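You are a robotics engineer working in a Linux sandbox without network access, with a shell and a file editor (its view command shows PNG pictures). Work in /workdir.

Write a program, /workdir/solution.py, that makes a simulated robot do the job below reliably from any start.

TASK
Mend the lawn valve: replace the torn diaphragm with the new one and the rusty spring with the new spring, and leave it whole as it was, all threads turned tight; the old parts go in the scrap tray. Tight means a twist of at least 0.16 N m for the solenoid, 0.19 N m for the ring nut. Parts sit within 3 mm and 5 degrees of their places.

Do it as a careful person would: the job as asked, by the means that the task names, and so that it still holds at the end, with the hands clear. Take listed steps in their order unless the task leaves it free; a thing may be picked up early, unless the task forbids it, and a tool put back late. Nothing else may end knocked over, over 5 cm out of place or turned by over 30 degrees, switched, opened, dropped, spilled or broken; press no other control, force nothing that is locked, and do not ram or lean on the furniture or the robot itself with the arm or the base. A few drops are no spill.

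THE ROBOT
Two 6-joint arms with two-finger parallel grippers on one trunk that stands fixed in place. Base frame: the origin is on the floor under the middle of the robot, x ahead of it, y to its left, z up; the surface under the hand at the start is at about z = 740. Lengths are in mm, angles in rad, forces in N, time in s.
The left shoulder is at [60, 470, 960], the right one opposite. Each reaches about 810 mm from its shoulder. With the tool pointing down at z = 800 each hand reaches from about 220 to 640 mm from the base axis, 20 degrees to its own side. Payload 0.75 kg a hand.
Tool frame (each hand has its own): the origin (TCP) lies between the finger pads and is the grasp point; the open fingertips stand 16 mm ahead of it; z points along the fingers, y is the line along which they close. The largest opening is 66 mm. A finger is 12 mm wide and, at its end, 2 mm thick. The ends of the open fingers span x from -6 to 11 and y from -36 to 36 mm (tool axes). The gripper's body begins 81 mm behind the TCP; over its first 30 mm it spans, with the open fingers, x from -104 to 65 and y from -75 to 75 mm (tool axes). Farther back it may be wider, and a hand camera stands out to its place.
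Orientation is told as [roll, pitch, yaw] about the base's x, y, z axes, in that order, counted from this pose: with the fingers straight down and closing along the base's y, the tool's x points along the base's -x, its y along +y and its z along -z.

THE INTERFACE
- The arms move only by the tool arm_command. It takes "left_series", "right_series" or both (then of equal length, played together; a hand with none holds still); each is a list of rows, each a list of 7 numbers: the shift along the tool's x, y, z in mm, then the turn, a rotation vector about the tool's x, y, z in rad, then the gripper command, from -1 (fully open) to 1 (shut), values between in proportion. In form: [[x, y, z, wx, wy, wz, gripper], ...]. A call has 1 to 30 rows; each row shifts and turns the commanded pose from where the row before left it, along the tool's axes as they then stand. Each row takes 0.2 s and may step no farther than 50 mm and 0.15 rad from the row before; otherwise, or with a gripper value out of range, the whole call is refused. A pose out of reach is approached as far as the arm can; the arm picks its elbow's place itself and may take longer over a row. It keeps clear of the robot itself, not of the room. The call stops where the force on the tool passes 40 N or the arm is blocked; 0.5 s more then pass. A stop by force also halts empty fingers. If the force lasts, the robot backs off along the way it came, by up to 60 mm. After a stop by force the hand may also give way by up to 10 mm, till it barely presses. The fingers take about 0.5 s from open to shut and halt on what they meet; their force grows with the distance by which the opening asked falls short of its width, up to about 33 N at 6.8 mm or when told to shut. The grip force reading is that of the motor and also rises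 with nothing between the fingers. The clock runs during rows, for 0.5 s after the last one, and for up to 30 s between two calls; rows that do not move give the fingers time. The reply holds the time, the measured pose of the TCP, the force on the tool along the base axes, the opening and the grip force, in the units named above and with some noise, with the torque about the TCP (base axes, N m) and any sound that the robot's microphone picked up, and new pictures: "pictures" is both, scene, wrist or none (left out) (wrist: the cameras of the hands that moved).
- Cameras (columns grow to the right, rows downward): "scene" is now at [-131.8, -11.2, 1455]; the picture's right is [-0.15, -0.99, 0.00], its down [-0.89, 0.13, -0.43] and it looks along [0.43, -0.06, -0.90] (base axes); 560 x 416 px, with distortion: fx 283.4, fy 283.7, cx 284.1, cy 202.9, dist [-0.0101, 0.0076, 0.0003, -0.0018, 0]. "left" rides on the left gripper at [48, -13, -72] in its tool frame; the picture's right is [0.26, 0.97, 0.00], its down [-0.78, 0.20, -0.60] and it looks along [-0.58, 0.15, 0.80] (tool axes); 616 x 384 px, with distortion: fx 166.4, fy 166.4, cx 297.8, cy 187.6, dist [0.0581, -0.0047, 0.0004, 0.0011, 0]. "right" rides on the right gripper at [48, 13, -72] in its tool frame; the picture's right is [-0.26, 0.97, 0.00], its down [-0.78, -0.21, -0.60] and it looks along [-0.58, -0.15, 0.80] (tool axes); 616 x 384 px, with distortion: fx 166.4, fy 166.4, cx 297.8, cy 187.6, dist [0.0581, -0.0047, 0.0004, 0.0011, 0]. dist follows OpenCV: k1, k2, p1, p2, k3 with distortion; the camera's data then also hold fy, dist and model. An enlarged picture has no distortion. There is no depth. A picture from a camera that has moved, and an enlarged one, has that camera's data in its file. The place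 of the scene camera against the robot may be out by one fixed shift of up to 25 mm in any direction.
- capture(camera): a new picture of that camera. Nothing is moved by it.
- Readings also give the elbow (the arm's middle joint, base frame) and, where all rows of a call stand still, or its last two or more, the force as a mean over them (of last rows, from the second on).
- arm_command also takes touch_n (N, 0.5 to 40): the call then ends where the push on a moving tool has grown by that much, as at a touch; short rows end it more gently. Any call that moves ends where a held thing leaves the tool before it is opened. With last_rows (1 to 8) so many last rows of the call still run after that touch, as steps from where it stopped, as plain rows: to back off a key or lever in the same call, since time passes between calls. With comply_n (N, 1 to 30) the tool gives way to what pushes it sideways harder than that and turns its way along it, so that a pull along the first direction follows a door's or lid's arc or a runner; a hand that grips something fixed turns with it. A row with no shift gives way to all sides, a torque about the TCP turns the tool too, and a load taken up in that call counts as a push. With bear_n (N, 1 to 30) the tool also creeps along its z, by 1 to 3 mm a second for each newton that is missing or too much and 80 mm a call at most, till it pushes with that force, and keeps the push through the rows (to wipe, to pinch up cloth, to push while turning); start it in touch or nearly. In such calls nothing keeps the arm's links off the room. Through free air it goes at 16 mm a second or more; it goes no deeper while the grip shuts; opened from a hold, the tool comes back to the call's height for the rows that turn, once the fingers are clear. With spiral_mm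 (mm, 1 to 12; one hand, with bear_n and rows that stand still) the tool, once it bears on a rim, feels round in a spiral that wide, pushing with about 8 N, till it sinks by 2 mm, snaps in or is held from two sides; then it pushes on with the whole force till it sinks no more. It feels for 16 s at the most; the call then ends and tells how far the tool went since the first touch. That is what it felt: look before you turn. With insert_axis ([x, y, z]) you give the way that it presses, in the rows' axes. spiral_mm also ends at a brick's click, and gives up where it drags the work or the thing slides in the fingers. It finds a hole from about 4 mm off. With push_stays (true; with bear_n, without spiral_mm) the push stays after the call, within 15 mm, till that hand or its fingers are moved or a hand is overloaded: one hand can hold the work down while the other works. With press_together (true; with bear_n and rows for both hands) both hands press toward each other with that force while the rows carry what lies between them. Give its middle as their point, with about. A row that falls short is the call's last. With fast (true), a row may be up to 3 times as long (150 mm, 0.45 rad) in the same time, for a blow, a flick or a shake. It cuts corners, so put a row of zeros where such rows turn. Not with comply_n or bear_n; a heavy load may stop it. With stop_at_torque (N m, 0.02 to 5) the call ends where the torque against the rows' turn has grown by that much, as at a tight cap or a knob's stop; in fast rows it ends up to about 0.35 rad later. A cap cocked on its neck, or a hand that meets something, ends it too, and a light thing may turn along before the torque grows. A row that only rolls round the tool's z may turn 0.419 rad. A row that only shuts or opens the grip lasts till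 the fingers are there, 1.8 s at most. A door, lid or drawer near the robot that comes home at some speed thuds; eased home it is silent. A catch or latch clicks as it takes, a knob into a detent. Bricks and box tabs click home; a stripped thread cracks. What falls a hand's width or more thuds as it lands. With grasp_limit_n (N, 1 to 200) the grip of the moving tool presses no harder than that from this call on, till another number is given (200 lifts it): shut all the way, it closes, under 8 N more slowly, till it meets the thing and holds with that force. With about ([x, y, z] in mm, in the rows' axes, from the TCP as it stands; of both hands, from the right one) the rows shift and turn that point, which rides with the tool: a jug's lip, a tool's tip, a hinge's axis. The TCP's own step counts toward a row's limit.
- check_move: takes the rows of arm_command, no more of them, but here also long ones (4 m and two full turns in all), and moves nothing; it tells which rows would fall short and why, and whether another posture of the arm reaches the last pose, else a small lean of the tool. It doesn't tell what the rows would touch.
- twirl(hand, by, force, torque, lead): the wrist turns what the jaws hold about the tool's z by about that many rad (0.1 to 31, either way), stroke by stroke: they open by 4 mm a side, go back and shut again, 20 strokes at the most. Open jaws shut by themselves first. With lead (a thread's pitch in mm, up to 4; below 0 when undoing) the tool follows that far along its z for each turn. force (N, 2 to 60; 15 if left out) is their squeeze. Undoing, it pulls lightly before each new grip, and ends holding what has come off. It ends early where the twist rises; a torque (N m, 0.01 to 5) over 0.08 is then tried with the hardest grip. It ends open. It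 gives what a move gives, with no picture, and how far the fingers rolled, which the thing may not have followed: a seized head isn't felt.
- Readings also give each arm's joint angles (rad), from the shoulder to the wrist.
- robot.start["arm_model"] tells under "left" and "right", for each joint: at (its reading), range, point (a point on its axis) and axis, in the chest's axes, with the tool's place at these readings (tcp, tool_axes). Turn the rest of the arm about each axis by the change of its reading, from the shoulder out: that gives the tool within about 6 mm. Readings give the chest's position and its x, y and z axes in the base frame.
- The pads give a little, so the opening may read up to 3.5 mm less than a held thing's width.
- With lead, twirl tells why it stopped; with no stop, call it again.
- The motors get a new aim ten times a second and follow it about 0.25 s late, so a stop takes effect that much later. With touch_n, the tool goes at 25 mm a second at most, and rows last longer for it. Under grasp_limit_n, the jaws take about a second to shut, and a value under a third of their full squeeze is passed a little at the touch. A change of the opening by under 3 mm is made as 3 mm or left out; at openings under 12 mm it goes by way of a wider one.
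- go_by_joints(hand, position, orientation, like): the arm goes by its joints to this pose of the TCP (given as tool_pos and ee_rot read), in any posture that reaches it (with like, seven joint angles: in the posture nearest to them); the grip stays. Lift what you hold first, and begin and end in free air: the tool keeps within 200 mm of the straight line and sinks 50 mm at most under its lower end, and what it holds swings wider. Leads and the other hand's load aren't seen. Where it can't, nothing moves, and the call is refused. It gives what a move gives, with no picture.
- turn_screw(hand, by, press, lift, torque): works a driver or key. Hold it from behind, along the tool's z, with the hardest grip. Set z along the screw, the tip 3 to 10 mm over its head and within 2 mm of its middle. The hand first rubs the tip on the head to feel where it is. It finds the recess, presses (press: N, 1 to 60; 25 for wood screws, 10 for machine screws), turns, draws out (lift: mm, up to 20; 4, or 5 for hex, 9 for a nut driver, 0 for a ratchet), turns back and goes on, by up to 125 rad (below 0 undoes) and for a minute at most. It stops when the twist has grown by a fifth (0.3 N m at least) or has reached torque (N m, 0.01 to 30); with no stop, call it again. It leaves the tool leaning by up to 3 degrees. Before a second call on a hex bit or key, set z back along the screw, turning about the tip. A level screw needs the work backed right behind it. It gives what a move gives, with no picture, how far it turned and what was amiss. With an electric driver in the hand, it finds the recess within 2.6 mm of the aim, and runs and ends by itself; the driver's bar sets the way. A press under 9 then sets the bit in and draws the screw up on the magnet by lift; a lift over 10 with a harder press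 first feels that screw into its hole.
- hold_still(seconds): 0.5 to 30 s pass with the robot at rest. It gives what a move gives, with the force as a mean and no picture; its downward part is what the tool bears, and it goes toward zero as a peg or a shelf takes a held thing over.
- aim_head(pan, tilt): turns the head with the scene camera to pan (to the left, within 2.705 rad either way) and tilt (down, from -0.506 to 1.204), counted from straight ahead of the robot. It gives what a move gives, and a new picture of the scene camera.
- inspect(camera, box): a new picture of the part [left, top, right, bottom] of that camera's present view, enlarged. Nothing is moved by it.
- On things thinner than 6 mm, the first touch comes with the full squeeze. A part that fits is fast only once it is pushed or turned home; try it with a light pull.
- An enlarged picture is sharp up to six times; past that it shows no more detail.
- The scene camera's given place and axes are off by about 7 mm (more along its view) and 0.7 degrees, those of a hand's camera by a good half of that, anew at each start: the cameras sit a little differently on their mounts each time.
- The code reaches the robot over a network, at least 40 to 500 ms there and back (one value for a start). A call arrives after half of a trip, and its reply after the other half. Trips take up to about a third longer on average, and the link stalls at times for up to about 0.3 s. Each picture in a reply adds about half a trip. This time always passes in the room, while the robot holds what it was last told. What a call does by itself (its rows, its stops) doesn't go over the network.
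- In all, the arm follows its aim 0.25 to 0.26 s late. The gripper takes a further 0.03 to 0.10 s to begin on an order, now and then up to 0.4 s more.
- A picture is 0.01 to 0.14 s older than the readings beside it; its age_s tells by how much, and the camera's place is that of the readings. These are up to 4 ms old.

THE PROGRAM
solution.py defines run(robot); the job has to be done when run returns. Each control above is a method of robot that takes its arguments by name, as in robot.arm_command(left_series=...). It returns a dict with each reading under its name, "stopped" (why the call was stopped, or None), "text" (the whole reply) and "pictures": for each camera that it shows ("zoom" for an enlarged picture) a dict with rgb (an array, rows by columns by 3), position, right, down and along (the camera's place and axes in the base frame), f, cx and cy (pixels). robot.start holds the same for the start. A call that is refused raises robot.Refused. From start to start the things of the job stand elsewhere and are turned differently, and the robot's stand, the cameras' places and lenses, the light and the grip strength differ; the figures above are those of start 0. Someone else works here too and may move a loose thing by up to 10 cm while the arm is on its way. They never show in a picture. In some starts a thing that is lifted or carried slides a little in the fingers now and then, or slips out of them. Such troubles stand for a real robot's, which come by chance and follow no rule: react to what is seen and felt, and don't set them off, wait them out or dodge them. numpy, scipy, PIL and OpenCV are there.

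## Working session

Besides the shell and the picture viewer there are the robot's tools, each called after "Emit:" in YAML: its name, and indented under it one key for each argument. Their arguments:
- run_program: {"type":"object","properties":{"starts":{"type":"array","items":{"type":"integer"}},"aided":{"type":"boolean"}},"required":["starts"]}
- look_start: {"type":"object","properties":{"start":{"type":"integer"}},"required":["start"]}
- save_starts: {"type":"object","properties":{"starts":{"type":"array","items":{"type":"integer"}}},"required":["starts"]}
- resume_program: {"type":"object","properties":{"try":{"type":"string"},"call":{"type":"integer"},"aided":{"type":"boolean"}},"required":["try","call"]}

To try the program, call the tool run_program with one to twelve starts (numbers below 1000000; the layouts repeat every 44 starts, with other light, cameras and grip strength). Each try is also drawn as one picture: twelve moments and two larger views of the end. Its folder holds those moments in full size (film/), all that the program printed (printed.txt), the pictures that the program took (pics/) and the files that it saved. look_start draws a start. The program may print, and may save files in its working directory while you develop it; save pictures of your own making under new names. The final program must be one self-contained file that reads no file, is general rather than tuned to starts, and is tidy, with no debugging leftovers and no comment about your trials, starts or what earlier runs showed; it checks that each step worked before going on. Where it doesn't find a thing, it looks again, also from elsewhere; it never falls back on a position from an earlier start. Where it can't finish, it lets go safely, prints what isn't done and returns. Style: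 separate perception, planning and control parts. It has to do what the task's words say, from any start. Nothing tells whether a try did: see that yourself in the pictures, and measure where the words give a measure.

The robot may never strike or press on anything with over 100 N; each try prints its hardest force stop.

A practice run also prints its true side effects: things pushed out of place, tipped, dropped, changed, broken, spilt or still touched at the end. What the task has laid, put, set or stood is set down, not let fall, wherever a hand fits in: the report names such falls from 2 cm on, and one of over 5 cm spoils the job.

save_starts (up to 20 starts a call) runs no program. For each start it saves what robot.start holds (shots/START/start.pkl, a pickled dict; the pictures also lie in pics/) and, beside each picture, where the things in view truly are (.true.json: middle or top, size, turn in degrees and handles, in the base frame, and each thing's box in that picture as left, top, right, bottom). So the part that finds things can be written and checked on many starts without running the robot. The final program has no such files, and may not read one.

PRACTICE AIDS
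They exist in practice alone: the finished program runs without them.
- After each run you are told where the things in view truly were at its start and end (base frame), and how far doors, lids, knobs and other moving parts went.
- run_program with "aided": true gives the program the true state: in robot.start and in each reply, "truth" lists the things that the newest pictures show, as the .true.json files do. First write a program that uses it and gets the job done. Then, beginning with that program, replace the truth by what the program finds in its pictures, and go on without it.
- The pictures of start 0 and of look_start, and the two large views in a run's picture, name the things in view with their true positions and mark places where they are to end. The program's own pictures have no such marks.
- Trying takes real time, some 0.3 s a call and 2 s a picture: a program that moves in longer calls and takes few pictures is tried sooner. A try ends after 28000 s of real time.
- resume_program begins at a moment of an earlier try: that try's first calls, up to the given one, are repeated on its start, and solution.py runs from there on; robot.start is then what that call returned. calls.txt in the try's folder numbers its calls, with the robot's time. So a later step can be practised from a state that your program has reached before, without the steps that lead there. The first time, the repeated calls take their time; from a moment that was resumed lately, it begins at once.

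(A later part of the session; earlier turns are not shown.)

```bash
cd /workdir && cat src/f_plan.py src/g_job.py
```

```text
# ======================================================================== planning: grasps, releases and free places

UPRIGHT_REACH = 585.0     # from the shoulder, with the tool pointing straight down at the bench
LEANING_REACH = 690.0
LEANS = (0.0, -0.2, 0.2, -0.35, -0.5, -0.7, -0.9)     # of the tool against a part's axis; below 0 the camera dips


class Bench:
    """What is known of the work: the valve, the parts in it, the places of the loose ones, and where it is bare."""

    def __init__(self, valve):
        self.valve, self.tray = valve, None
        self.inside = [OLD_DIAPHRAGM, OLD_SPRING, BONNET, NUT]
        self.places = {}
        self.chart = Chart(self.level, 4.0)
        self.bare = np.zeros(self.chart.points.shape[:2], bool)

    @property
    def level(self):
        return self.valve.p[2]

    def in_valve(self, height):
        return self.valve.shifted(UP * height)

    def note_bare(self, view):
        self.bare |= self.chart.lay(view, bare_wood) > 0.5

    def obstacles(self, without):
        valve = [block(-PLATE * [1, 1, 0], PLATE)] + BODY_HULLS + (TOP_HULLS if BONNET in self.inside else [])
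        parts = [hull for part, pose in self.places.items() if part is not without for hull in hulls_of(part, pose)]
        return [DECK] + [hull.placed(self.valve) for hull in valve] + parts


def hand_points(opening):
    """Points all over the fingers and the gripper's body."""
    fingers = [[FINGER_MIDDLE + x, side * min(opening / 2 + y, 75), FINGER_END - back]
               for back in (0, 10, 20, 35, 50, 65, 80) for x in (-5.1 - 0.34 * back, 4.8 + 0.21 * back)
               for y in (0.1 * back, 1.7 + 0.44 * back) for side in (-1, 1)]
    body = [[x, y, z] for x in np.linspace(-104, 65, 8) for y in np.linspace(-75, 75, 7) for z in (-81, -111)]
    return np.array(fingers + body + [[60, y, -62] for y in (-35, 0, 35)])


def crowding(tool, opening, obstacles, level):
    """A cost that grows as the hand comes near the bench or a thing on it, and is infinite where it would hit one."""
    points = tool.at(hand_points(opening))
    gap = min([hull.gap(points) for hull in obstacles] + [2 * (points[:, 2].min() - level) + 6])
    return np.inf if gap < 0 else max(0.0, 1 - gap / 20) ** 2 * 3


def awkwardness(hand, tool):
    """A cost for tilting and rolling the tool, infinite beyond the arm's reach."""
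    roll = wrap(tool.yaw - hand.down(tool.p).yaw)
    short = max(0.0, 8 - hand.spare_reach(tool))
    return np.inf if short > 14 else angle_between(tool.axis, -UP) + 0.12 * abs(roll) + 0.05 * short


def hover(tool, part):
    """The pose from which the hand looks at a part and then comes down on it."""
    return tool.shifted(-tool.axis * (part.height - part.pinch + 30))


def gripping(part, pose, yaw=0.0, lean=0.0, pad=PAD):
    R = pose.R @ pointing_down(yaw) @ turn([0, lean, 0])
    return Pose(pose.at(UP * part.pinch) - R @ pad, R)


def grasps(hand, bench, part, pose):
    """Tool poses that grip a loose part, with their costs, best first; a straight hold is worth most."""
    obstacles, middle, options = bench.obstacles(part), middle_of(part, pose), []
    axes = [pose.axis, -pose.axis] if part in SPRINGS and pose.tilt > 0.8 else [pose.axis]
    for axis in axes:
        R = tipped(angle_between(axis, UP), np.arctan2(axis[1], axis[0]))
        laid = Pose(middle - axis * part.height / 2, R)
        for lean in LEANS:
            for yaw in np.arange(24) * np.pi / 12:
                tool = gripping(part, laid, yaw, lean)
                cost = awkwardness(hand, tool) + (1 + 2 * abs(lean) if lean else 0)
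                if np.isfinite(cost) and tool.axis[2] < -0.6:
                    cost += crowding(tool, part.opening, obstacles, bench.level)
                    cost += 2 * DECK.hides((hover(tool, part) @ hand.mount).p, corners(middle, part.radius)).mean()
                    options.append((cost, tool))
    return sorted((option for option in options if np.isfinite(option[0])), key=lambda option: option[0])


def releases(hand, bench, place):
    """Tool poses that stand the held part upright with its foot at a place, best first."""
    part, held = hand.hold
    tools = [Pose(place, turn(UP * yaw)) @ held.inverse() for yaw in np.arange(24) * np.pi / 12]
    costs = [awkwardness(hand, tool) + crowding(tool, part.opening, bench.obstacles(part), bench.level) for tool in tools]
    return [tools[i] for i in np.argsort(costs) if np.isfinite(costs[i])]


def across_pipe(hand, valve):
    """The yaw of the tool, against the valve's, at which its camera sees both ends of the valve's plate."""
    return min((-np.pi / 2, np.pi / 2), key=lambda yaw: abs(wrap(valve.yaw + yaw - hand.bearing(valve.p))))


def free_places(bench, part, setter, fetcher, other):
    """Places to set a part down, best first: roomy, handy for the hand that is to fetch it, and out of the way."""
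    def distance_from(mask):
        return cv2.distanceTransform((~mask).astype(np.uint8), cv2.DIST_L2, 5) * bench.chart.cell

    points = bench.chart.points
    taken = cv2.morphologyEx((~bench.bare).astype(np.uint8), cv2.MORPH_OPEN, disc(3))
    maybe_tall = cv2.morphologyEx(taken, cv2.MORPH_OPEN, disc(18)).astype(bool) & (points[..., 0] > 260)
    gaps = [distance_from(taken > 0), points[..., 0] - 205, (np.abs(bench.valve.local(points)) - PLATE)[..., :2].max(-1)]
    gaps += [apart(points, pose.p) - 1.5 * thing.radius - 10 for thing, pose in bench.places.items() if thing is not part]
    room = np.min(gaps, 0) - max(part.opening / 2, part.radius)
    cost = 0.05 * apart(points, bench.valve.p) - np.minimum(room, 45)
    cost += 0.4 * np.maximum(0, 130 - distance_from(maybe_tall))
    cost += 0.3 * np.maximum(0, apart(points, fetcher.shoulder) - UPRIGHT_REACH + 15)
    cost += 0.3 * np.maximum(0, 270 - apart(points, setter.shoulder))
    if part in (NUT, BONNET):
        cost += 0.5 * np.maximum(0, 155 - apart(points, bench.valve.p))
        cost += 0.1 * np.maximum(0, LEANING_REACH + 60 - apart(points, other.shoulder))
    farthest = LEANING_REACH if part in (OLD_SPRING, OLD_DIAPHRAGM) else UPRIGHT_REACH + 10
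    usable = (room > 8) & (apart(points, setter.shoulder) < UPRIGHT_REACH + 10) & (apart(points, fetcher.shoulder) < farthest)
    score = np.where(usable, 500 - cost, 0).astype(np.float32)
    return [at_height(points[cell], bench.level) for cell in bench.chart.peaks(score, 1, 16)]


# ======================================================================== control: the job

NOMINAL_BENCH = 740.0
TRAVEL_HEIGHT = 190.0
ON_AXIS = PAD * [0, 0, 1]


class Job:
    def __init__(self, robot):
        self.link = Link(robot)
        self.head = Head(self.link)
        self.hands = [Hand(self.link, side) for side in ('left', 'right')]
        self.out = list(self.hands)       # the hands that are over the bench
        self.bench = self.worker = None

    @property
    def level(self):
        return self.bench.level if self.bench else NOMINAL_BENCH

    def other(self, hand):
        return self.hands[hand is self.hands[0]]

    # ---- getting about

    def rise(self, hand):
        here = hand.pose()
        if here.p[2] < self.level + TRAVEL_HEIGHT - 15:
            hand.move(Pose(at_height(here.p, self.level + TRAVEL_HEIGHT), here.R))

    def go_home(self, hand):
        if hand in self.out:
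            self.rise(hand)
            hand.move(hand.down(np.array([300, hand.shoulder[1], self.level + 260])), step=42)
            self.out.remove(hand)

    def travel(self, hand, tool, height=TRAVEL_HEIGHT):
        """Go over everything on the bench to above a pose."""
        self.go_home(self.other(hand))
        self.out = [hand]
        self.rise(hand)
        hand.move(Pose(at_height(tool.p, self.level + height), tool.R), step=30 if hand.hold else 42)

    def travel_toward(self, hand, place, height):
        """Go as near to above a place as the hand gets pointing down."""
        distance = np.clip(apart(place, hand.shoulder), 230, 555)
        self.travel(hand, hand.down(hand.shoulder + distance * heading(hand.bearing(place))), height)

    # ---- looking for things

    def look_round(self, hand, place):
        self.travel_toward(hand, place, 230)
        for angle in (0, 2.1, -2.1):
            hand.roll_to(angle)
            yield hand, hand.look()

    def lookouts(self, near=None):
        """Cameras, each with a picture, from one viewpoint after another: near a place, from the head, then all over."""
        if near is not None:
            hand = min(self.hands, key=lambda h: apart(near, h.shoulder) - 100 * (h in self.out))
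            yield from self.look_round(hand, near)
        for hand in self.hands:
            self.go_home(hand)
        self.head.aim(0, 0.95)
        for y in (20, 400, -360):
            yield self.head, self.head.look(corners([390, y, self.level], [240, 200, 0]))
        for hand, side in zip(self.hands, (1, -1)):
            for x, y in ((250, 300), (270, 80), (450, 250), (330, 500)):
                yield from self.look_round(hand, np.array([x, y * side, 0]))

    def find(self, part):
        last = self.bench.places.pop(part, None)
        for eye, view in self.lookouts(last and last.p):
            unknown = [place for place in patches(view, part, self.level)
                       if all(apart(place, pose.p) > 0.8 * thing.radius for thing, pose in self.bench.places.items())]
            for place in unknown[:3]:
                found = fit_part([eye.look(corners(place + UP * part.height / 2, part.radius + 22))], part, Pose(place), 18)
                if found.share > 0.6:
                    self.bench.places[part] = found.pose
                    return
        raise Trouble(f'the {part.name} is nowhere to be seen')

    def find_tray(self):
        for _, view in self.lookouts(self.bench.tray and self.bench.tray.p):
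            for tray in oblongs(view, red, TRAY, self.level):
                if view.sees(tray.at(corners(0, TRAY * [1, 1, 0]))).mean() > 0.7:
                    self.bench.tray = tray
                    return
        raise Trouble('the scrap tray is nowhere to be seen')

    def find_valve(self):
        for eye, view in self.lookouts(self.bench.valve.p):
            for guess in oblongs(view, grey, PLATE, self.level)[:2]:
                found = fit_plate(eye.look(guess.at(corners(0, PLATE + 20))), guess, 20)
                if found.share > 0.6:
                    self.bench.valve = found.pose
                    return
        raise Trouble('the valve is nowhere to be seen')

    # ---- getting its bearings

    def whole_valve_from(self, eye, guesses):
        for guess in guesses:
            found = fit_whole_valve(eye.look(guess.at(corners(UP * 30, PLATE + [35, 35, 25]))), guess)
            if found.share > 0.65 and found.pose.tilt < 0.2:
                return found.pose
        return None

    def valve_in_scene(self):
        for pan, tilt in ((0, 0.95), (0, 0.7), (0.4, 0.95), (-0.4, 0.95)):
            valve = self.whole_valve_from(self.head, oblongs(self.head.aim(pan, tilt), grey, PLATE, self.level)[:3])
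            if valve:
                return valve
        raise Trouble('the valve is nowhere to be seen')

    def introduce(self, hand, guess):
        """Let a hand find its camera's mount from its fingers, and its tilt from the valve. Returns the valve as it sees it."""
        self.travel_toward(hand, guess.p, 230)
        calibrated = False
        for angle in (0, 0.8, -0.8, 1.6, -1.6):
            hand.roll_to(angle)
            calibrated = calibrated or hand.calibrate()
            valve = calibrated and (self.whole_valve_from(hand, [guess])
                                    or self.whole_valve_from(hand, oblongs(hand.look(), grey, PLATE, self.level)[:2]))
            if valve:
                seen = hand.pose().inverse() @ valve
                hand.level_by(valve.axis)
                return upright(hand.pose() @ seen)
        raise Trouble(f'the {hand.side} hand cannot make out ' + ('the valve' if calibrated else 'its fingers'))

    def get_bearings(self):
        for hand in self.hands:
            self.go_home(hand)
        in_scene = guess = self.valve_in_scene()
        self.bench = None
        for hand in sorted(self.hands, key=lambda h: apart(h.shoulder, in_scene.p)):
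            valve = self.introduce(hand, upright(guess))
            self.bench = self.bench or Bench(valve)
            guess = self.bench.valve
            hand.shift = hand.shift + guess.p - valve.p
            for angle in (0, 2.1, -2.1):
                hand.roll_to(angle)
                self.bench.note_bare(hand.look())
        self.head.shift = self.head.shift + guess.p - in_scene.p
        left, right = (apart(hand.shoulder, guess.p) for hand in self.hands)
        self.worker = self.hands[bool(left > UPRIGHT_REACH and right < left)]

    def sight_worker(self):
        """Refine the working hand's tilt and camera from two pictures of the valve taken half a turn apart."""
        hand, bench = self.worker, self.bench
        self.over_valve(BONNET)
        hand.settle(Pose(bench.valve.at(UP * (VALVE_HEIGHT + 34)), hand.pose().R), 3, 3)
        angle = np.clip(hand.aim[5] % np.pi, 0.45, 2.7)
        views = []
        for roll in sorted((angle, angle - np.pi), key=lambda a: abs(a - hand.aim[5])):
            hand.roll_to(roll)
            views.append(hand.look(bench.valve.at(np.vstack([corners(0, PLATE + 8), UP * (VALVE_HEIGHT + 25)]))))
        plates = [fit([view], plate_shape, bench.valve, (6, 3, 1.5, 1.5), 20, 0.1, 0.1) for view in views]
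        if min(plate.share for plate in plates) < 0.6:
            raise Trouble('the valve is not where it was')
        seen = views[0].tool.inverse() @ Pose((plates[0].pose.p + plates[1].pose.p) / 2, plates[0].pose.R)
        hand.level_by(plates[0].pose.axis + plates[1].pose.axis)
        views = [hand.place_view(view) for view in views]
        cap = fit(views, cap_shape, upright(views[0].tool @ seen), (4, 2, 0.8), 10, 1e-4)
        places = [fit_plate(view, cap.pose, 4).pose.p for view in views]
        middle = np.mean(places, 0)
        if cap.share < 0.6 or apart(middle, cap.pose.p) > 3:
            raise Trouble('the solenoid is not where it belongs')
        hand.sight_in(np.mean([view.tool.local(p) for view, p in zip(views, places)], 0),
                      np.mean([view.tool.local(middle) for view in views], 0))
        bench.valve = Pose(middle, cap.pose.R)

    def take_stock(self):
        for part in (NEW_DIAPHRAGM, NEW_SPRING):
            if part not in self.bench.places:
                self.find(part)
        self.find_tray()

    # ---- at the valve

    def at_valve(self, part, height, pad=PAD):
        """The working hand's pose with the part, held or to be gripped, upright at this height on the valve's axis."""
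        hand, valve = self.worker, self.bench.in_valve(height)
        if hand.hold:
            return Pose(valve.p, valve.R @ turn(UP * across_pipe(hand, valve))) @ hand.hold.pose.inverse()
        return gripping(part, valve, across_pipe(hand, valve), pad=pad)

    def see_valve(self, reach=5):
        """Look at the valve's plate from where the working hand is; tells whether it is still about there."""
        hand = self.worker
        view = hand.look(self.bench.valve.at(corners(0, PLATE + reach + 4)))
        if hand.hold:
            view.blockers += hulls_of(hand.hold.part, view.tool @ hand.hold.pose)
        found = fit_plate(view, self.bench.valve, reach)
        if found.share > 0.6:
            self.bench.valve = found.pose
        return found.share > 0.6

    def recheck_valve(self):
        if not self.see_valve():
            raise Trouble('the valve is not where it was')

    def over_valve(self, part):
        for _ in range(3):
            self.travel(self.worker, self.at_valve(part, 0))
            if self.see_valve(10):
                return
            self.find_valve()
        raise Trouble('the valve cannot be made out from above')

    def close_in(self, part, pad=PAD):
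        """Bring the open fingers round a part that sits in the valve."""
        hand = self.worker
        hand.opening = part.opening
        self.over_valve(part)
        hand.move(self.at_valve(part, part.seat + part.height - part.pinch + 20, pad))
        self.recheck_valve()
        hand.settle(self.at_valve(part, part.seat + part.height - part.pinch + 9, pad), 1.2, 2.5, pad)
        hand.settle(self.at_valve(part, part.seat, pad), 0.8, 1.5, pad)

    def squeeze(self, hand, part, force=None):
        if abs(hand.grip(0, force or part.force) - part.width) > 3.5:
            width = hand.width
            hand.grip(part.opening)
            raise Trouble(f'the fingers closed to {width:.0f} mm, not on the {part.name}')

    def take_out(self, part):
        hand = self.worker
        if part is NUT:
            self.unscrew_nut()
        else:
            self.close_in(part)
            self.squeeze(hand, part)
        self.note_hold(hand, part, self.bench.in_valve(part.seat), PAD[2] if part is NUT else None)
        self.bench.inside.remove(part)
        self.bench.places[part] = self.bench.in_valve(part.seat)
        here = hand.pose()
        for rise in np.arange(10, part.entry - part.seat + 20, 10):
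            hand.move(here.shifted(UP * rise), step=12)
        self.rise(hand)
        self.check_hold(hand)
        return hand

    def wind(self, height, angle):
        """Open round the nut, centre on it, and turn the empty hand to where a stroke begins."""
        hand = self.worker

        def centre():
            R = hand.pose().R
            R = swing(R[:, 2], -UP) @ R
            hand.settle(Pose(self.bench.valve.at(UP * (height + NUT.pinch)) - R @ ON_AXIS, R), 0.7, 1.5, ON_AXIS)

        if hand.opening < OPEN:
            hand.grip(OPEN)
            centre()
            hand.roll_to(hand.joints_for(self.at_valve(NUT, height, ON_AXIS))[5])
            self.recheck_valve()
            centre()
        hand.roll_to(angle)
        centre()

    def unscrew_nut(self):
        """Turn the nut in strokes till it comes away with a light pull."""
        hand, height = self.worker, NUT.seat
        self.close_in(NUT, ON_AXIS)
        for stroke in range(9):
            self.wind(height, -hand.ROLL_END)
            self.squeeze(hand, NUT)
            hand.roll(-2 * hand.ROLL_END)
            height = min(height + NUT_PITCH * hand.ROLL_END / np.pi, NUT_START)
            if height == NUT_START:
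                here = hand.pose()
                hand.move(here.shifted(UP * 12), step=8)
                if hand.pose().p[2] > here.p[2] + 6:
                    return
                hand.move(here, step=8)
        raise Trouble('the ring nut does not come off')

    def insert(self, part):
        hand, rest = self.worker, NUT_START if part is NUT else part.seat
        self.over_valve(part)
        self.check_hold(hand)
        hand.move(self.at_valve(part, (VALVE_HEIGHT if part is NUT else part.entry) + 18))
        self.recheck_valve()
        if part is NUT:
            hand.settle(self.at_valve(part, VALVE_HEIGHT + 5), 1.2, 2.5, hand.hold.pose.p)
            hand.move(self.at_valve(part, part.entry + 14), step=12)
            self.recheck_valve()
        for offset in ((0, 0), (0, 0), (1.5, 0), (-1.5, 0), (0, 1.5), (0, -1.5)):
            foot, aside = hand.hold.pose.p, np.r_[offset, 0]
            hand.settle(self.at_valve(part, part.entry + 4).shifted(aside), 0.6, 2.0, foot)
            short = hand.lower(self.at_valve(part, rest - 1).shifted(aside), foot, steer=7) - 1
            if short < 3:
                return
            hand.move(self.at_valve(part, part.entry + 14), step=12)
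            self.recheck_valve()
            self.check_hold(hand)
        raise Trouble(f'the {part.name} does not go in')

    def sits(self, part, height):
        """Whether a part is seen upright at this height on the valve's axis, from two sides."""
        hand, seat = self.worker, self.bench.in_valve(height)
        hand.move(hover(self.at_valve(part, height), part), step=15)
        self.see_valve()
        seat = self.bench.in_valve(height)
        views = self.two_looks(hand, part, seat, -1.6 * np.sign(hand.aim[5] + 1e-6))
        found = fit(suited(views, part, seat), part.shape, seat, (4, 2, 0.8), 4.0, 0.01)
        miss = middle_of(part, found.pose) - middle_of(part, seat)
        return found.share > 0.35 and norm(miss[:2]) < 2.5 and abs(miss[2]) < 2.5

    # ---- picking up and setting down

    def note_hold(self, hand, part, pose, depth=None):
        """The fingers have closed on a part that had this pose, and so have centred and straightened it between them."""
        local = hand.pose().inverse() @ pose
        axis, pinch = unit(local.axis * [1, 0, 1]), local.at(UP * part.pinch) * [1, 0, 1]
        if axis[2] > 0 and part in SPRINGS:
            axis, pinch = -axis, local.at(UP * (part.height - part.pinch)) * [1, 0, 1]
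        if depth:
            pinch[2] = depth
        hand.hold = Hold(part, Pose(pinch - axis * part.pinch, np.column_stack([np.cross([0, 1, 0], axis), [0, 1, 0], axis])))

    def check_hold(self, hand):
        part, held = hand.hold
        view = hand.look((hand.pose() @ held).at(corners(UP * part.height / 2, [part.radius + 5] * 2 + [part.height / 2 + 5])))
        found = fit_held(view, part, held, hand.width)
        if found.share > 0.5:
            hand.hold = Hold(part, found.pose)

    def two_looks(self, hand, part, pose, roll):
        box = corners(middle_of(part, pose), [part.radius + 14] * 2 + [part.height / 2 + 5])
        views = [hand.look(box)]
        if roll:
            hand.roll(-roll)
            views.append(hand.look(box))
        return views

    def best_grasp(self, hand, part, options):
        for _, tool in options[:12]:
            if hand.can_take(Pose(at_height(tool.p, self.level + TRAVEL_HEIGHT), tool.R), hover(tool, part), tool):
                return tool
        return None

    def side_look(self, hand, part, tool):
        """A roll from which the hand, over a grasp, gets a second view of the part."""
        above = hover(tool, part)
        for roll in (1.6, -1.6, 0.9, -0.9):
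            rolled = above @ Pose(np.zeros(3), turn(UP * roll))
            if (abs(hand.joints_for(above)[5] - roll) < hand.ROLL_END
                    and np.isfinite(crowding(rolled, part.opening, self.bench.obstacles(part), self.level))
                    and not DECK.hides((rolled @ hand.mount).p, corners(tool.at(PAD), 0.6 * part.radius)).any()
                    and hand.can_take(above, rolled)):
                return roll
        return 0

    def pick(self, part, liked):
        """Pick up a loose part, with the liked hand unless the other holds it much better."""
        bench = self.bench
        if part not in bench.places:
            self.find(part)
        for _ in range(4):
            pose = bench.places[part]
            options = {hand: grasps(hand, bench, part, pose) for hand in self.hands}
            able = sorted((hand for hand in self.hands if options[hand]),
                          key=lambda hand: options[hand][0][0] + (hand is not liked) * (1.2 if liked is self.worker else 9))
            hand, tool = next(((h, t) for h in able for t in [self.best_grasp(h, part, options[h])] if t), (None, None))
            if not tool:
                raise Trouble(f'neither hand can get at the {part.name}')
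            hand.opening = part.opening
            if hand not in self.out or apart(hand.pose().p, hover(tool, part).p) > 40:
                self.travel(hand, hover(tool, part))
            roll = self.side_look(hand, part, tool)
            hand.move(hover(tool, part) @ Pose(np.zeros(3), turn(UP * roll)), step=20)
            found = fit_part(self.two_looks(hand, part, pose, roll), part, pose, 16)
            if found.share < 0.5:
                self.find(part)
                continue
            bench.places[part] = found.pose
            shift = middle_of(part, found.pose) - middle_of(part, pose)
            axis = found.pose.axis * (np.sign(found.pose.axis @ pose.axis) if part in SPRINGS else 1)
            if norm(shift) < 6 and angle_between(axis, pose.axis) < 0.12:
                laid = Pose(middle_of(part, found.pose), swing(pose.axis, axis))
                tool = laid @ tool.shifted(-middle_of(part, pose))
                hand.settle(tool.shifted(-tool.axis * (part.height - part.pinch + 9)), 1.5, 2.5)
                hand.settle(tool, 0.8, 1.3)
                self.squeeze(hand, part)
                self.note_hold(hand, part, found.pose)
                hand.move(hand.pose().shifted(UP * 30), step=12)
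                self.rise(hand)
                self.check_hold(hand)
                return hand
        raise Trouble(f'the {part.name} cannot be made out for certain')

    def take(self, part, liked):
        for hand in self.hands:
            if hand.hold:
                return hand
        return self.take_out(part) if part in self.bench.inside else self.pick(part, liked)

    def let_go(self, hand):
        part, held = hand.hold
        self.bench.places[part], hand.hold = hand.pose() @ held, None
        hand.grip(part.opening)
        hand.move(hand.pose().shifted(UP * (part.height - part.pinch + 12)), step=12)

    def set_down(self, hand, places):
        """Stand the held part at the first of the places that the hand gets at; tells whether there was one."""
        part = hand.hold.part
        for place in places[:8]:
            for tool in releases(hand, self.bench, place)[:3]:
                if hand.can_take(Pose(at_height(tool.p, self.level + TRAVEL_HEIGHT), tool.R), tool):
                    self.travel(hand, tool)
                    hand.move(tool.shifted(UP * 35))
                    hand.settle(tool.shifted(UP * 11), 3, 2.5, hand.hold.pose.p)
                    hand.lower(tool.shifted(-UP * 14), hand.hold.pose.p)
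                    self.let_go(hand)
                    self.bench.places[part] = upright(self.bench.places[part])
                    return True
        return False

    def put_aside(self, hand, fetcher):
        part = hand.hold.part
        if not self.set_down(hand, free_places(self.bench, part, hand, fetcher, self.other(hand))):
            raise Trouble(f'there is no room for the {part.name}')

    # ---- the steps

    def take_off(self, part):
        self.put_aside(self.take(part, self.worker), self.worker)

    def scrap(self, part):
        nearest = min(self.hands, key=lambda h: apart(h.shoulder, self.bench.tray.p))
        hand = self.take(part, nearest)
        if hand is not nearest:
            self.put_aside(hand, nearest)
            hand = self.take(part, nearest)
        self.find_tray()
        tray = self.bench.tray
        ends = sorted((tray.at([x, 0, TRAY_FLOOR]) for x in (-28, 28)), key=lambda p: apart(p, hand.shoulder))
        if not self.set_down(hand, [ends[part is OLD_SPRING]]):
            raise Trouble('the scrap tray is out of reach')

    def put_in(self, part):
        for _ in range(3):
            hand = self.take(part, self.worker)
            if hand is self.worker and angle_between(hand.hold.pose.axis, -UP) < 0.12:
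                break
            self.put_aside(hand, self.worker)
        else:
            raise Trouble(f'the {part.name} cannot be taken straight')
        self.insert(part)
        self.let_go(hand)
        if not self.sits(part, NUT_START if part is NUT else part.seat):
            raise Trouble(f'the {part.name} does not sit right')
        del self.bench.places[part]
        self.bench.inside.append(part)

    def back_off(self):
        for hand in list(self.out):
            if not hand.hold and hand.opening == 0:
                hand.grip(min(hand.width + 16, OPEN))
            self.rise(hand)

    def attempt(self, action, *arguments, tries=4):
        for left in reversed(range(tries)):
            try:
                return action(*arguments)
            except (Trouble, self.link.robot.Refused) as trouble:
                if not left:
                    raise
                print(f'Trying again: {trouble}.')
                self.back_off()

    def steps(self):
        return [
            ('find the valve', self.get_bearings),
            ('find the spares and the scrap tray', self.take_stock),
            ('take the measure of the valve', self.sight_worker),
            ('take off the ring nut', self.take_off, NUT),
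            ('take off the bonnet', self.take_off, BONNET),
            ('scrap the rusty spring', self.scrap, OLD_SPRING),
            ('scrap the torn diaphragm', self.scrap, OLD_DIAPHRAGM),
            ('put in the new diaphragm', self.put_in, NEW_DIAPHRAGM),
            ('put in the new spring', self.put_in, NEW_SPRING),
            ('put the bonnet back', self.put_in, BONNET),
            ('put the ring nut back', self.put_in, NUT),
        ]
```

```bash
cd /workdir && cat src/b_fit.py src/c_shapes.py
```

```text
# ======================================================================== perception: pictures and edge fitting

# Colour weights whose sum falls where an edge is crossed outward; ANY takes whatever contrast there is.
RED = (1.0, -0.5, -0.5)
GREEN = (-0.5, 1.0, -0.5)
BLUE = (-0.5, -0.5, 1.0)
DARK = (-0.4, -0.4, -0.2)
LIGHT = (0.3, 0.4, 0.3)
NOT_WOOD = (-0.9, -0.3, 0.6)
ANY = (0.0, 0.0, 0.0)

Edges = namedtuple('Edges', 'points tangents outward cues')
Fit = namedtuple('Fit', 'pose share count')


class View:
    """A picture with its camera's pose (axes: right, down, along) and the things known to block its sight."""

    def __init__(self, picture, camera=None):
        self.rgb = np.ascontiguousarray(picture['rgb'])
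        self.smooth = cv2.GaussianBlur(self.rgb.astype(np.float32), (0, 0), 0.9)
        self.camera = camera or camera_pose(picture)
        self.f = picture['f']
        self.matrix = np.array([[self.f, 0, picture['cx']], [0, picture.get('fy', self.f), picture['cy']], [0, 0, 1.0]])
        self.dist = np.array(picture.get('dist', np.zeros(5)), float)
        self.size = np.array(self.rgb.shape[1::-1])
        self.blockers = []

    def in_axes_of(self, pose):
        view, back = copy.copy(self), pose.inverse()
        view.camera, view.blockers = back @ self.camera, [hull.placed(back) for hull in self.blockers]
        return view

    def wires(self, place):
        """The view, showing light wherever it has the fine stripes that a coil of bright wire at this place makes."""
        scale = min(float(self.pixels_per_mm(place)), 20.0)
        grey = np.log(cv2.GaussianBlur(self.rgb.astype(np.float32).mean(2), (0, 0), max(0.7, 0.15 * scale)) + 15)
        slope = np.hypot(cv2.Sobel(grey, -1, 1, 0), cv2.Sobel(grey, -1, 0, 1)) * scale / 8
        slope = cv2.morphologyEx(slope, cv2.MORPH_CLOSE, disc(scale))
        slope = cv2.morphologyEx(slope, cv2.MORPH_OPEN, disc(1.25 * scale))
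        view = copy.copy(self)
        view.smooth = cv2.GaussianBlur(np.dstack([255 * np.tanh((slope / 0.28) ** 2)] * 3), (0, 0), 1.2)
        return view

    def project(self, points):
        local = self.camera.local(points)
        xy = local[..., :2] / np.maximum(local[..., 2:], 1e-3)
        if self.dist.any():
            k1, k2, p1, p2, _ = self.dist
            x, y = xy[..., 0], xy[..., 1]
            r2 = np.minimum(x * x + y * y, 6.0)
            gain = 1 + k1 * r2 + k2 * r2 * r2
            xy = np.stack([x * gain + 2 * p1 * x * y + p2 * (r2 + 2 * x * x),
                           y * gain + 2 * p2 * x * y + p1 * (r2 + 2 * y * y)], -1)
        return xy * self.matrix[[0, 1], [0, 1]] + self.matrix[:2, 2]

    def pixels_per_mm(self, points):
        return self.f / np.maximum(self.camera.local(points)[..., 2], 1.0)

    def sees(self, points, border=3):
        pixels = self.project(points)
        clear = (pixels > border).all(-1) & (pixels < self.size - 1 - border).all(-1)
        clear &= self.camera.local(points)[..., 2] > 10
        for blocker in self.blockers:
            clear &= ~blocker.hides(self.camera.p, points)
        return clear

    def sample(self, pixels, image=None):
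        flat = np.asarray(pixels, np.float32).reshape(-1, 2)
        padded = np.resize(flat, ((len(flat) + 255) // 256, 256, 2))
        values = cv2.remap(self.smooth if image is None else image, padded, None, cv2.INTER_LINEAR,
                           borderMode=cv2.BORDER_REPLICATE)
        tail = values.shape[2:]
        return values.reshape((-1,) + tail)[:len(flat)].reshape(np.shape(pixels)[:-1] + tail)


def disc(radius):
    return cv2.getStructuringElement(cv2.MORPH_ELLIPSE, (2 * max(int(radius), 1) + 1,) * 2)


def camera_pose(picture):
    u, _, v = np.linalg.svd(np.array([picture['right'], picture['down'], picture['along']], float).T)
    return Pose(picture['position'], u @ v)


class Hull:
    """A convex body, n . x <= d for each face, that hides what lies behind it."""

    def __init__(self, normals, offsets):
        self.normals, self.offsets = np.array(normals, float), np.array(offsets, float)

    def placed(self, pose):
        normals = self.normals @ pose.R.T
        return Hull(normals, self.offsets + normals @ pose.p)

    def gap(self, points):
        return float((points @ self.normals.T - self.offsets).max(-1).min())

    def hides(self, eye, points):
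        rate = (np.asarray(points) - eye) @ self.normals.T
        rate = np.where(np.abs(rate) < 1e-9, 1e-9, rate)
        cut = (self.offsets - self.normals @ eye) / rate
        enter = np.where(rate < 0, cut, 0).max(-1).clip(min=0)
        leave = np.where(rate > 0, cut, 1).min(-1).clip(max=1)
        return enter < leave


def drum(radius, low, high):
    sides = [heading(a) for a in np.arange(20) * np.pi / 10]
    return Hull(sides + [UP, -UP], [radius] * 20 + [high, -low])


def block(low, high):
    return Hull(np.vstack([np.eye(3), -np.eye(3)]), np.r_[high, -np.array(low, float)])


def line_edge(a, b, outward, cue, count):
    a, b = np.array(a, float), np.array(b, float)
    points = a + np.outer((np.arange(count) + 0.5) / count, b - a)
    return Edges(points, *(np.tile(v, (count, 1)) for v in (unit(b - a), np.array(outward, float), cue)))


def ring_edge(radius, z, cue, count=48, eye=None, side=0):
    """A level circle; side 1 keeps the half of it that a drum of this radius turns to the eye, -1 the other half."""
    angles = (np.arange(count) + 0.5) * 2 * np.pi / count
    radial = np.stack([np.cos(angles), np.sin(angles), 0 * angles], 1)
    if side:
        radial = radial[side * (radial @ eye - radius) > 0]
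    return Edges(radial * radius + UP * z, np.cross(UP, radial), radial, np.tile(cue, (len(radial), 1)))


def wall_edges(radius, low, high, cue, eye, count=8):
    """The two outlines of an upright drum."""
    spread = np.arccos(min(radius / max(norm(eye[:2]), 1e-6), 1.0))
    if spread < 0.3:
        return []
    sides = [heading(np.arctan2(eye[1], eye[0]) + s * spread) for s in (-1, 1)]
    return [line_edge(n * radius + UP * low, n * radius + UP * high, n, cue, count) for n in sides]


def drum_edges(radius, low, high, cue, eye, count=48):
    """The outline of an upright drum."""
    pieces = wall_edges(radius, low, high, cue, eye, count // 6)
    for z, end in ((low, -1), (high, 1)):
        ring = ring_edge(radius, z, cue, count, eye, -1 if end * (eye[2] - z) > 0 else 1)
        pieces.append(ring._replace(outward=ring.outward + end * UP))
    return pieces


def joined(pieces, eye, hulls=()):
    """Edge pieces as one set, without the points that the given bodies hide."""
    edges = Edges(*(np.concatenate(column) for column in zip(*pieces)))
    keep = np.ones(len(edges.points), bool)
    for hull in hulls:
        keep &= ~hull.hides(eye, edges.points)
    return Edges(*(column[keep] for column in edges))


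def trace(view, shape, pose):
    """The shape's visible edge points (in its own axes) with their pixels, outward picture normals and cues."""
    edges = shape(pose.local(view.camera.p))
    edges = Edges(*(column[view.sees(pose.at(edges.points))] for column in edges))
    pixels = view.project(pose.at(edges.points))
    along = unit(view.project(pose.at(edges.points + 0.1 * edges.tangents)) - pixels)
    normals = np.stack([along[:, 1], -along[:, 0]], 1)
    outward = view.project(pose.at(edges.points + 0.1 * edges.outward)) - pixels
    normals *= np.where((normals * outward).sum(1) < 0, -1, 1)[:, None]
    return edges.points, pixels, normals, edges.cues


def contrast(step, cues):
    """How well a colour step (inside minus outside) answers its cue."""
    signed = (step * cues).sum(-1)
    return np.where(np.any(cues != 0, -1), signed, 0.6 * np.linalg.norm(step, axis=-1))


def find_edges(view, pixels, normals, cues, reach):
    """For each point, the offset along its normal (within reach, px) of the best edge, and that edge's strength."""
    half = int(np.ceil(reach.max())) + 2
    offsets = np.arange(-half, half + 1.0)
    line = pixels[:, None] + offsets[:, None] * normals[:, None]
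    beside = 1.2 * normals[:, None, ::-1] * [1, -1]
    profile = (view.sample(line) + view.sample(line + beside) + view.sample(line - beside)) / 3
    strength = contrast(profile[:, :-2] - profile[:, 2:], cues[:, None])
    before, here, after = strength[:, :-2], strength[:, 1:-1], strength[:, 2:]
    offsets = offsets[2:-2]
    peak = (here >= before) & (here > after) & (here > 0) & (np.abs(offsets) <= reach[:, None])
    score = np.where(peak, np.sqrt(here.clip(min=0)) * np.exp(-0.7 * (offsets / reach[:, None]) ** 2), 0)
    rows, best = np.arange(len(pixels)), score.argmax(1)
    bend = (before - 2 * here + after)[rows, best].clip(max=-1e-6)
    fine = (0.5 * (before - after)[rows, best] / bend).clip(-0.5, 0.5)
    return offsets[best] + fine, np.where(score[rows, best] > 0, here[rows, best], 0)


def slide(view, shape, pose, reach):
    """The pose moved across the line of sight, by up to reach, to where the shape's edges have most contrast."""
    points, pixels, normals, cues = trace(view, shape, pose)
    if len(points) < 8:
        return pose
    middle = pose.at(points.mean(0))
    scale = float(view.pixels_per_mm(middle))
    stride = max(1.5, reach * scale / 14)
    grid = np.arange(-14, 15)[np.abs(np.arange(-14, 15)) * stride <= reach * scale + 1] * stride
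    shifts = np.stack(np.meshgrid(grid, grid), -1).reshape(-1, 2)
    image = cv2.GaussianBlur(view.smooth, (0, 0), 0.5 * stride)
    moved = pixels + shifts[:, None]
    step = view.sample(moved - stride * normals, image) - view.sample(moved + stride * normals, image)
    score = np.tanh(contrast(step, cues) / 40).mean(1)
    best = shifts[np.argmax(score - 0.03 * np.linalg.norm(shifts, axis=1) / (reach * scale))]
    return pose.shifted(view.camera.R[:, :2] @ best / scale)


def fit(views, shape, pose, windows, shift=10.0, lean=0.1, spin=1e-4):
    """Fit a shape's pose to the edges in some pictures, searching within each of the windows (mm) in turn.

    shift, lean and spin tell how well the given pose is known. The share is that of edge points which agree."""
    prior = 1 / np.r_[np.broadcast_to(shift, 3), np.broadcast_to(lean, 2), spin]
    first, state = pose, np.zeros(6)

    def moved(s):
        return Pose(first.p + s[:3], first.R @ turn(s[3:]))

    def misses(s):
        at = moved(s).at
        return np.concatenate([((view.project(at(points)) - found) * normals).sum(1) for view, points, found, normals in sights])

    share, count = 0.0, 0
    for window in windows:
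        sights, measures = [], []
        for view in views:
            points, pixels, normals, cues = trace(view, shape, moved(state))
            if len(points) >= 8:
                scale = view.pixels_per_mm(moved(state).at(points))
                reach = (window * scale).clip(2.5, 60)
                offset, strength = find_edges(view, pixels, normals, cues, reach)
                sights.append((view, points, pixels + offset[:, None] * normals, normals))
                measures.append([scale, reach, (strength / 12).clip(0, 1) * (strength > 3)])
        if not sights:
            return Fit(moved(state), 0.0, 0)
        scale, reach, trust = np.hstack(measures)
        for spread in (1.0, 0.6, 0.35, 0.2, 0.2):
            miss = misses(state)
            slope = np.stack([(misses(state + d) - miss) / d.sum() for d in np.diag([0.01] * 3 + [1e-4] * 3)], 1)
            weight = trust / (1 + (miss / np.maximum(spread * reach, 0.7)) ** 2) ** 2
            normal = slope.T @ (slope * weight[:, None]) + np.diag(prior ** 2)
            state = state - np.linalg.solve(normal, slope.T @ (weight * miss) + prior ** 2 * state)
        share, count = float(np.mean((np.abs(misses(state)) < np.maximum(1.2, 0.5 * scale)) & (trust > 0))), len(trust)
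    return Fit(moved(state), share, count)


# ======================================================================== perception: what the things look like
# Each shape maps the eye's place, in the thing's own axes (origin: middle of its foot, z up), to the edges it shows.

FINGER_MIDDLE = 2.6      # the fingertips' middle along the tool's x
FINGER_END = 16.0
OPEN = 66.0


def finger_shape(width):
    def shape(eye):
        pieces = []
        for s in (-1, 1):
            def at(x, y, back):
                return [FINGER_MIDDLE + x, s * (width / 2 + y), FINGER_END - back]
            pieces += [line_edge(at(-4.6, -0.1, 0), at(4.0, -0.1, 0), [0, -0.3 * s, 1], DARK, 12),
                       line_edge(at(-5.44, 0.0, 1), at(-13.24, 2.19, 24), [-1, 0, 0], DARK, 14),
                       line_edge(at(5.22, 2.57, 2), at(9.82, 12.14, 24), [0.3, s, 0], DARK, 14)]
        return joined(pieces, eye)
    return shape


def finger_hulls(width, margin=0.8):
    hulls = []
    for s in (-1, 1):
        normals = unit([[0, 0, 1], [0, -s, -0.095], [0, s, 0.45], [1, 0, 0.26], [-1, 0, 0.34], [0, 0, -1]])
        points = np.array([[0, 0, 0], [0, s * width / 2, 0], [0, s * (width / 2 + 1.7), 0],
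                           [5, 0, 0], [-5.1, 0, 0], [0, 0, -100]]) + [FINGER_MIDDLE, 0, FINGER_END]
        hulls.append(Hull(normals, (normals * points).sum(1) + margin))
    return hulls


PLATE = np.array([100.0, 55.0, 8.0])     # half length, half width, thickness
TRAY = np.array([75.0, 55.0, 28.0])
TRAY_FLOOR = 4.0
VALVE_HEIGHT = 137.0
BODY_HULLS = [drum(27, 0, 70), block([-102, -17, 0], [102, 17, 48])]
TOP_HULLS = [drum(31, 58, 80), drum(20, 78, 101), drum(14.5, 97, 133)]


def plate_shape(eye):
    ends = np.array([[1, 1, 0], [-1, 1, 0], [-1, -1, 0], [1, -1, 0]]) * PLATE
    pieces = []
    for a, b in zip(ends, np.roll(ends, -1, 0)):
        outward = unit(a + b)
        level = UP * (0 if outward @ (eye - a) > 0 else PLATE[2])
        pieces.append(line_edge(a + level, b + level, outward, NOT_WOOD, int(norm(a - b) / 5)))
    return joined(pieces, eye, BODY_HULLS + TOP_HULLS)


def cap_shape(eye):
    """The solenoid's red cap, in the axes of the valve."""
    return joined(drum_edges(8.4, VALVE_HEIGHT - 3, VALVE_HEIGHT, RED, eye, 36), eye)


def whole_valve_shape(eye):
    return joined([plate_shape(eye), cap_shape(eye)], eye)


def diaphragm_shape(stem_cue):
    def shape(eye):
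        brim = joined(drum_edges(22, 0.5, 2.5, DARK, eye, 64), eye, [drum(8, 4, 19)])
        stem = joined(drum_edges(7.1, 4, 17.5, stem_cue, eye, 36), eye, [drum(22, 0, 2.5)])
        return joined([brim, stem], eye)
    return shape


def spring_shape(cue):
    return lambda eye: joined(drum_edges(9.6, 0.8, 22.2, cue, eye), eye)


def bonnet_shape(eye):
    flange = joined(drum_edges(24.5, 6.5, 10, GREEN, eye, 72), eye, [drum(19.5, 10, 37), drum(15, 37, 69)])
    return joined([flange] + drum_edges(8.4, 70, 73, RED, eye, 36), eye)


def nut_shape(eye):
    return joined([ring_edge(20.3, 20, ANY), ring_edge(29, 18, ANY, 64)], eye)


def squashed(shape, factor):
    def narrower(eye):
        edges = shape(eye / [1, factor, 1])
        return edges._replace(points=edges.points * [1, factor, 1], tangents=edges.tangents * [1, factor, 1])
    return narrower


def shares(rgb):
    """The red, green and blue share of each pixel's light."""
    return np.moveaxis(rgb / (rgb.sum(-1, keepdims=True) + 30), -1, 0)


def blue(rgb):
    r, g, b = shares(rgb)
    return ramp(b - np.maximum(r, g), 0.05, 0.15)


def green(rgb):
    r, g, b = shares(rgb)
    return ramp(g - np.maximum(r, b), 0.03, 0.09)


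def red(rgb):
    r, g, b = shares(rgb)
    return ramp(r - g - 1.5 * np.abs(g - b), 0.04, 0.1)


def rust(rgb):
    r, g, b = shares(rgb)
    return ramp(r - g - np.abs(g - b), 0.03, 0.08)


def grey(rgb):
    """Much less warm than the wood in the picture, and not merely blown out."""
    r, _, b = shares(rgb)
    wood = max(np.percentile(r - b, 80), 0.05)
    return ramp(r - b, 0.75 * wood, 0.45 * wood) * ramp(rgb.max(-1), 250, 235)


def bare_wood(rgb):
    """True where a picture shows the wood that most of it shows: the bench."""
    r, g, b = shares(rgb)
    hue, light = (r - g) / np.maximum(r - b, 0.01), rgb.sum(-1)
    woody = (r - b > 0.06) & (hue > 0.05) & (hue < 0.7)
    if woody.mean() < 0.03:
        return np.zeros_like(woody)
    return (woody & (np.abs(hue - np.median(hue[woody])) < 0.13) & (r - b > 0.55 * np.median((r - b)[woody]))
            & (light > 0.35 * np.median(light[woody])))


# tint: picks out its colour, within patch mm; pinch: the height at which it is gripped; width: what the grip then reads;
# opening, force: of the fingers for it; seat, entry: its foot's height in the valve, and where it first meets the valve;
# tilts: how else than upright it can lie.
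Part = namedtuple('Part', 'name shape tint patch radius height pinch width opening force seat entry tilts')

NUT = Part('ring nut', nut_shape, grey, 30, 30, 20, 9, 58.3, OPEN, 30, 60, 101, ())
BONNET = Part('bonnet', bonnet_shape, green, 20, 24.5, 73, 45, 26.6, 48, 30, 64, 70, ())
OLD_SPRING = Part('rusty spring', spring_shape(DARK), rust, 10, 9.6, 23, 13, 18.9, 36, 12, 64, 79, (np.pi / 2,))
NEW_SPRING = OLD_SPRING._replace(name='new spring', shape=spring_shape(LIGHT), tint=grey)
OLD_DIAPHRAGM = Part('torn diaphragm', diaphragm_shape(LIGHT), grey, 22, 22, 19, 12.5, 11.3, 28, 12, 60, 70, (0.35,))
NEW_DIAPHRAGM = OLD_DIAPHRAGM._replace(name='new diaphragm', shape=diaphragm_shape(BLUE), tint=blue, patch=8)
SPRINGS = (OLD_SPRING, NEW_SPRING)
DIAPHRAGMS = (OLD_DIAPHRAGM, NEW_DIAPHRAGM)
STEM_WIDTH = 14.2
NUT_PITCH = 3.0
NUT_START = 70.0       # the nut's foot where its thread begins


def hulls_of(part, pose):
    drums = [(24.5, 0, 11), (19.5, 0, 38), (14.5, 0, 73)] if part is BONNET else [(part.radius, 0, part.height)]
    return [drum(*size).placed(pose) for size in drums]
```

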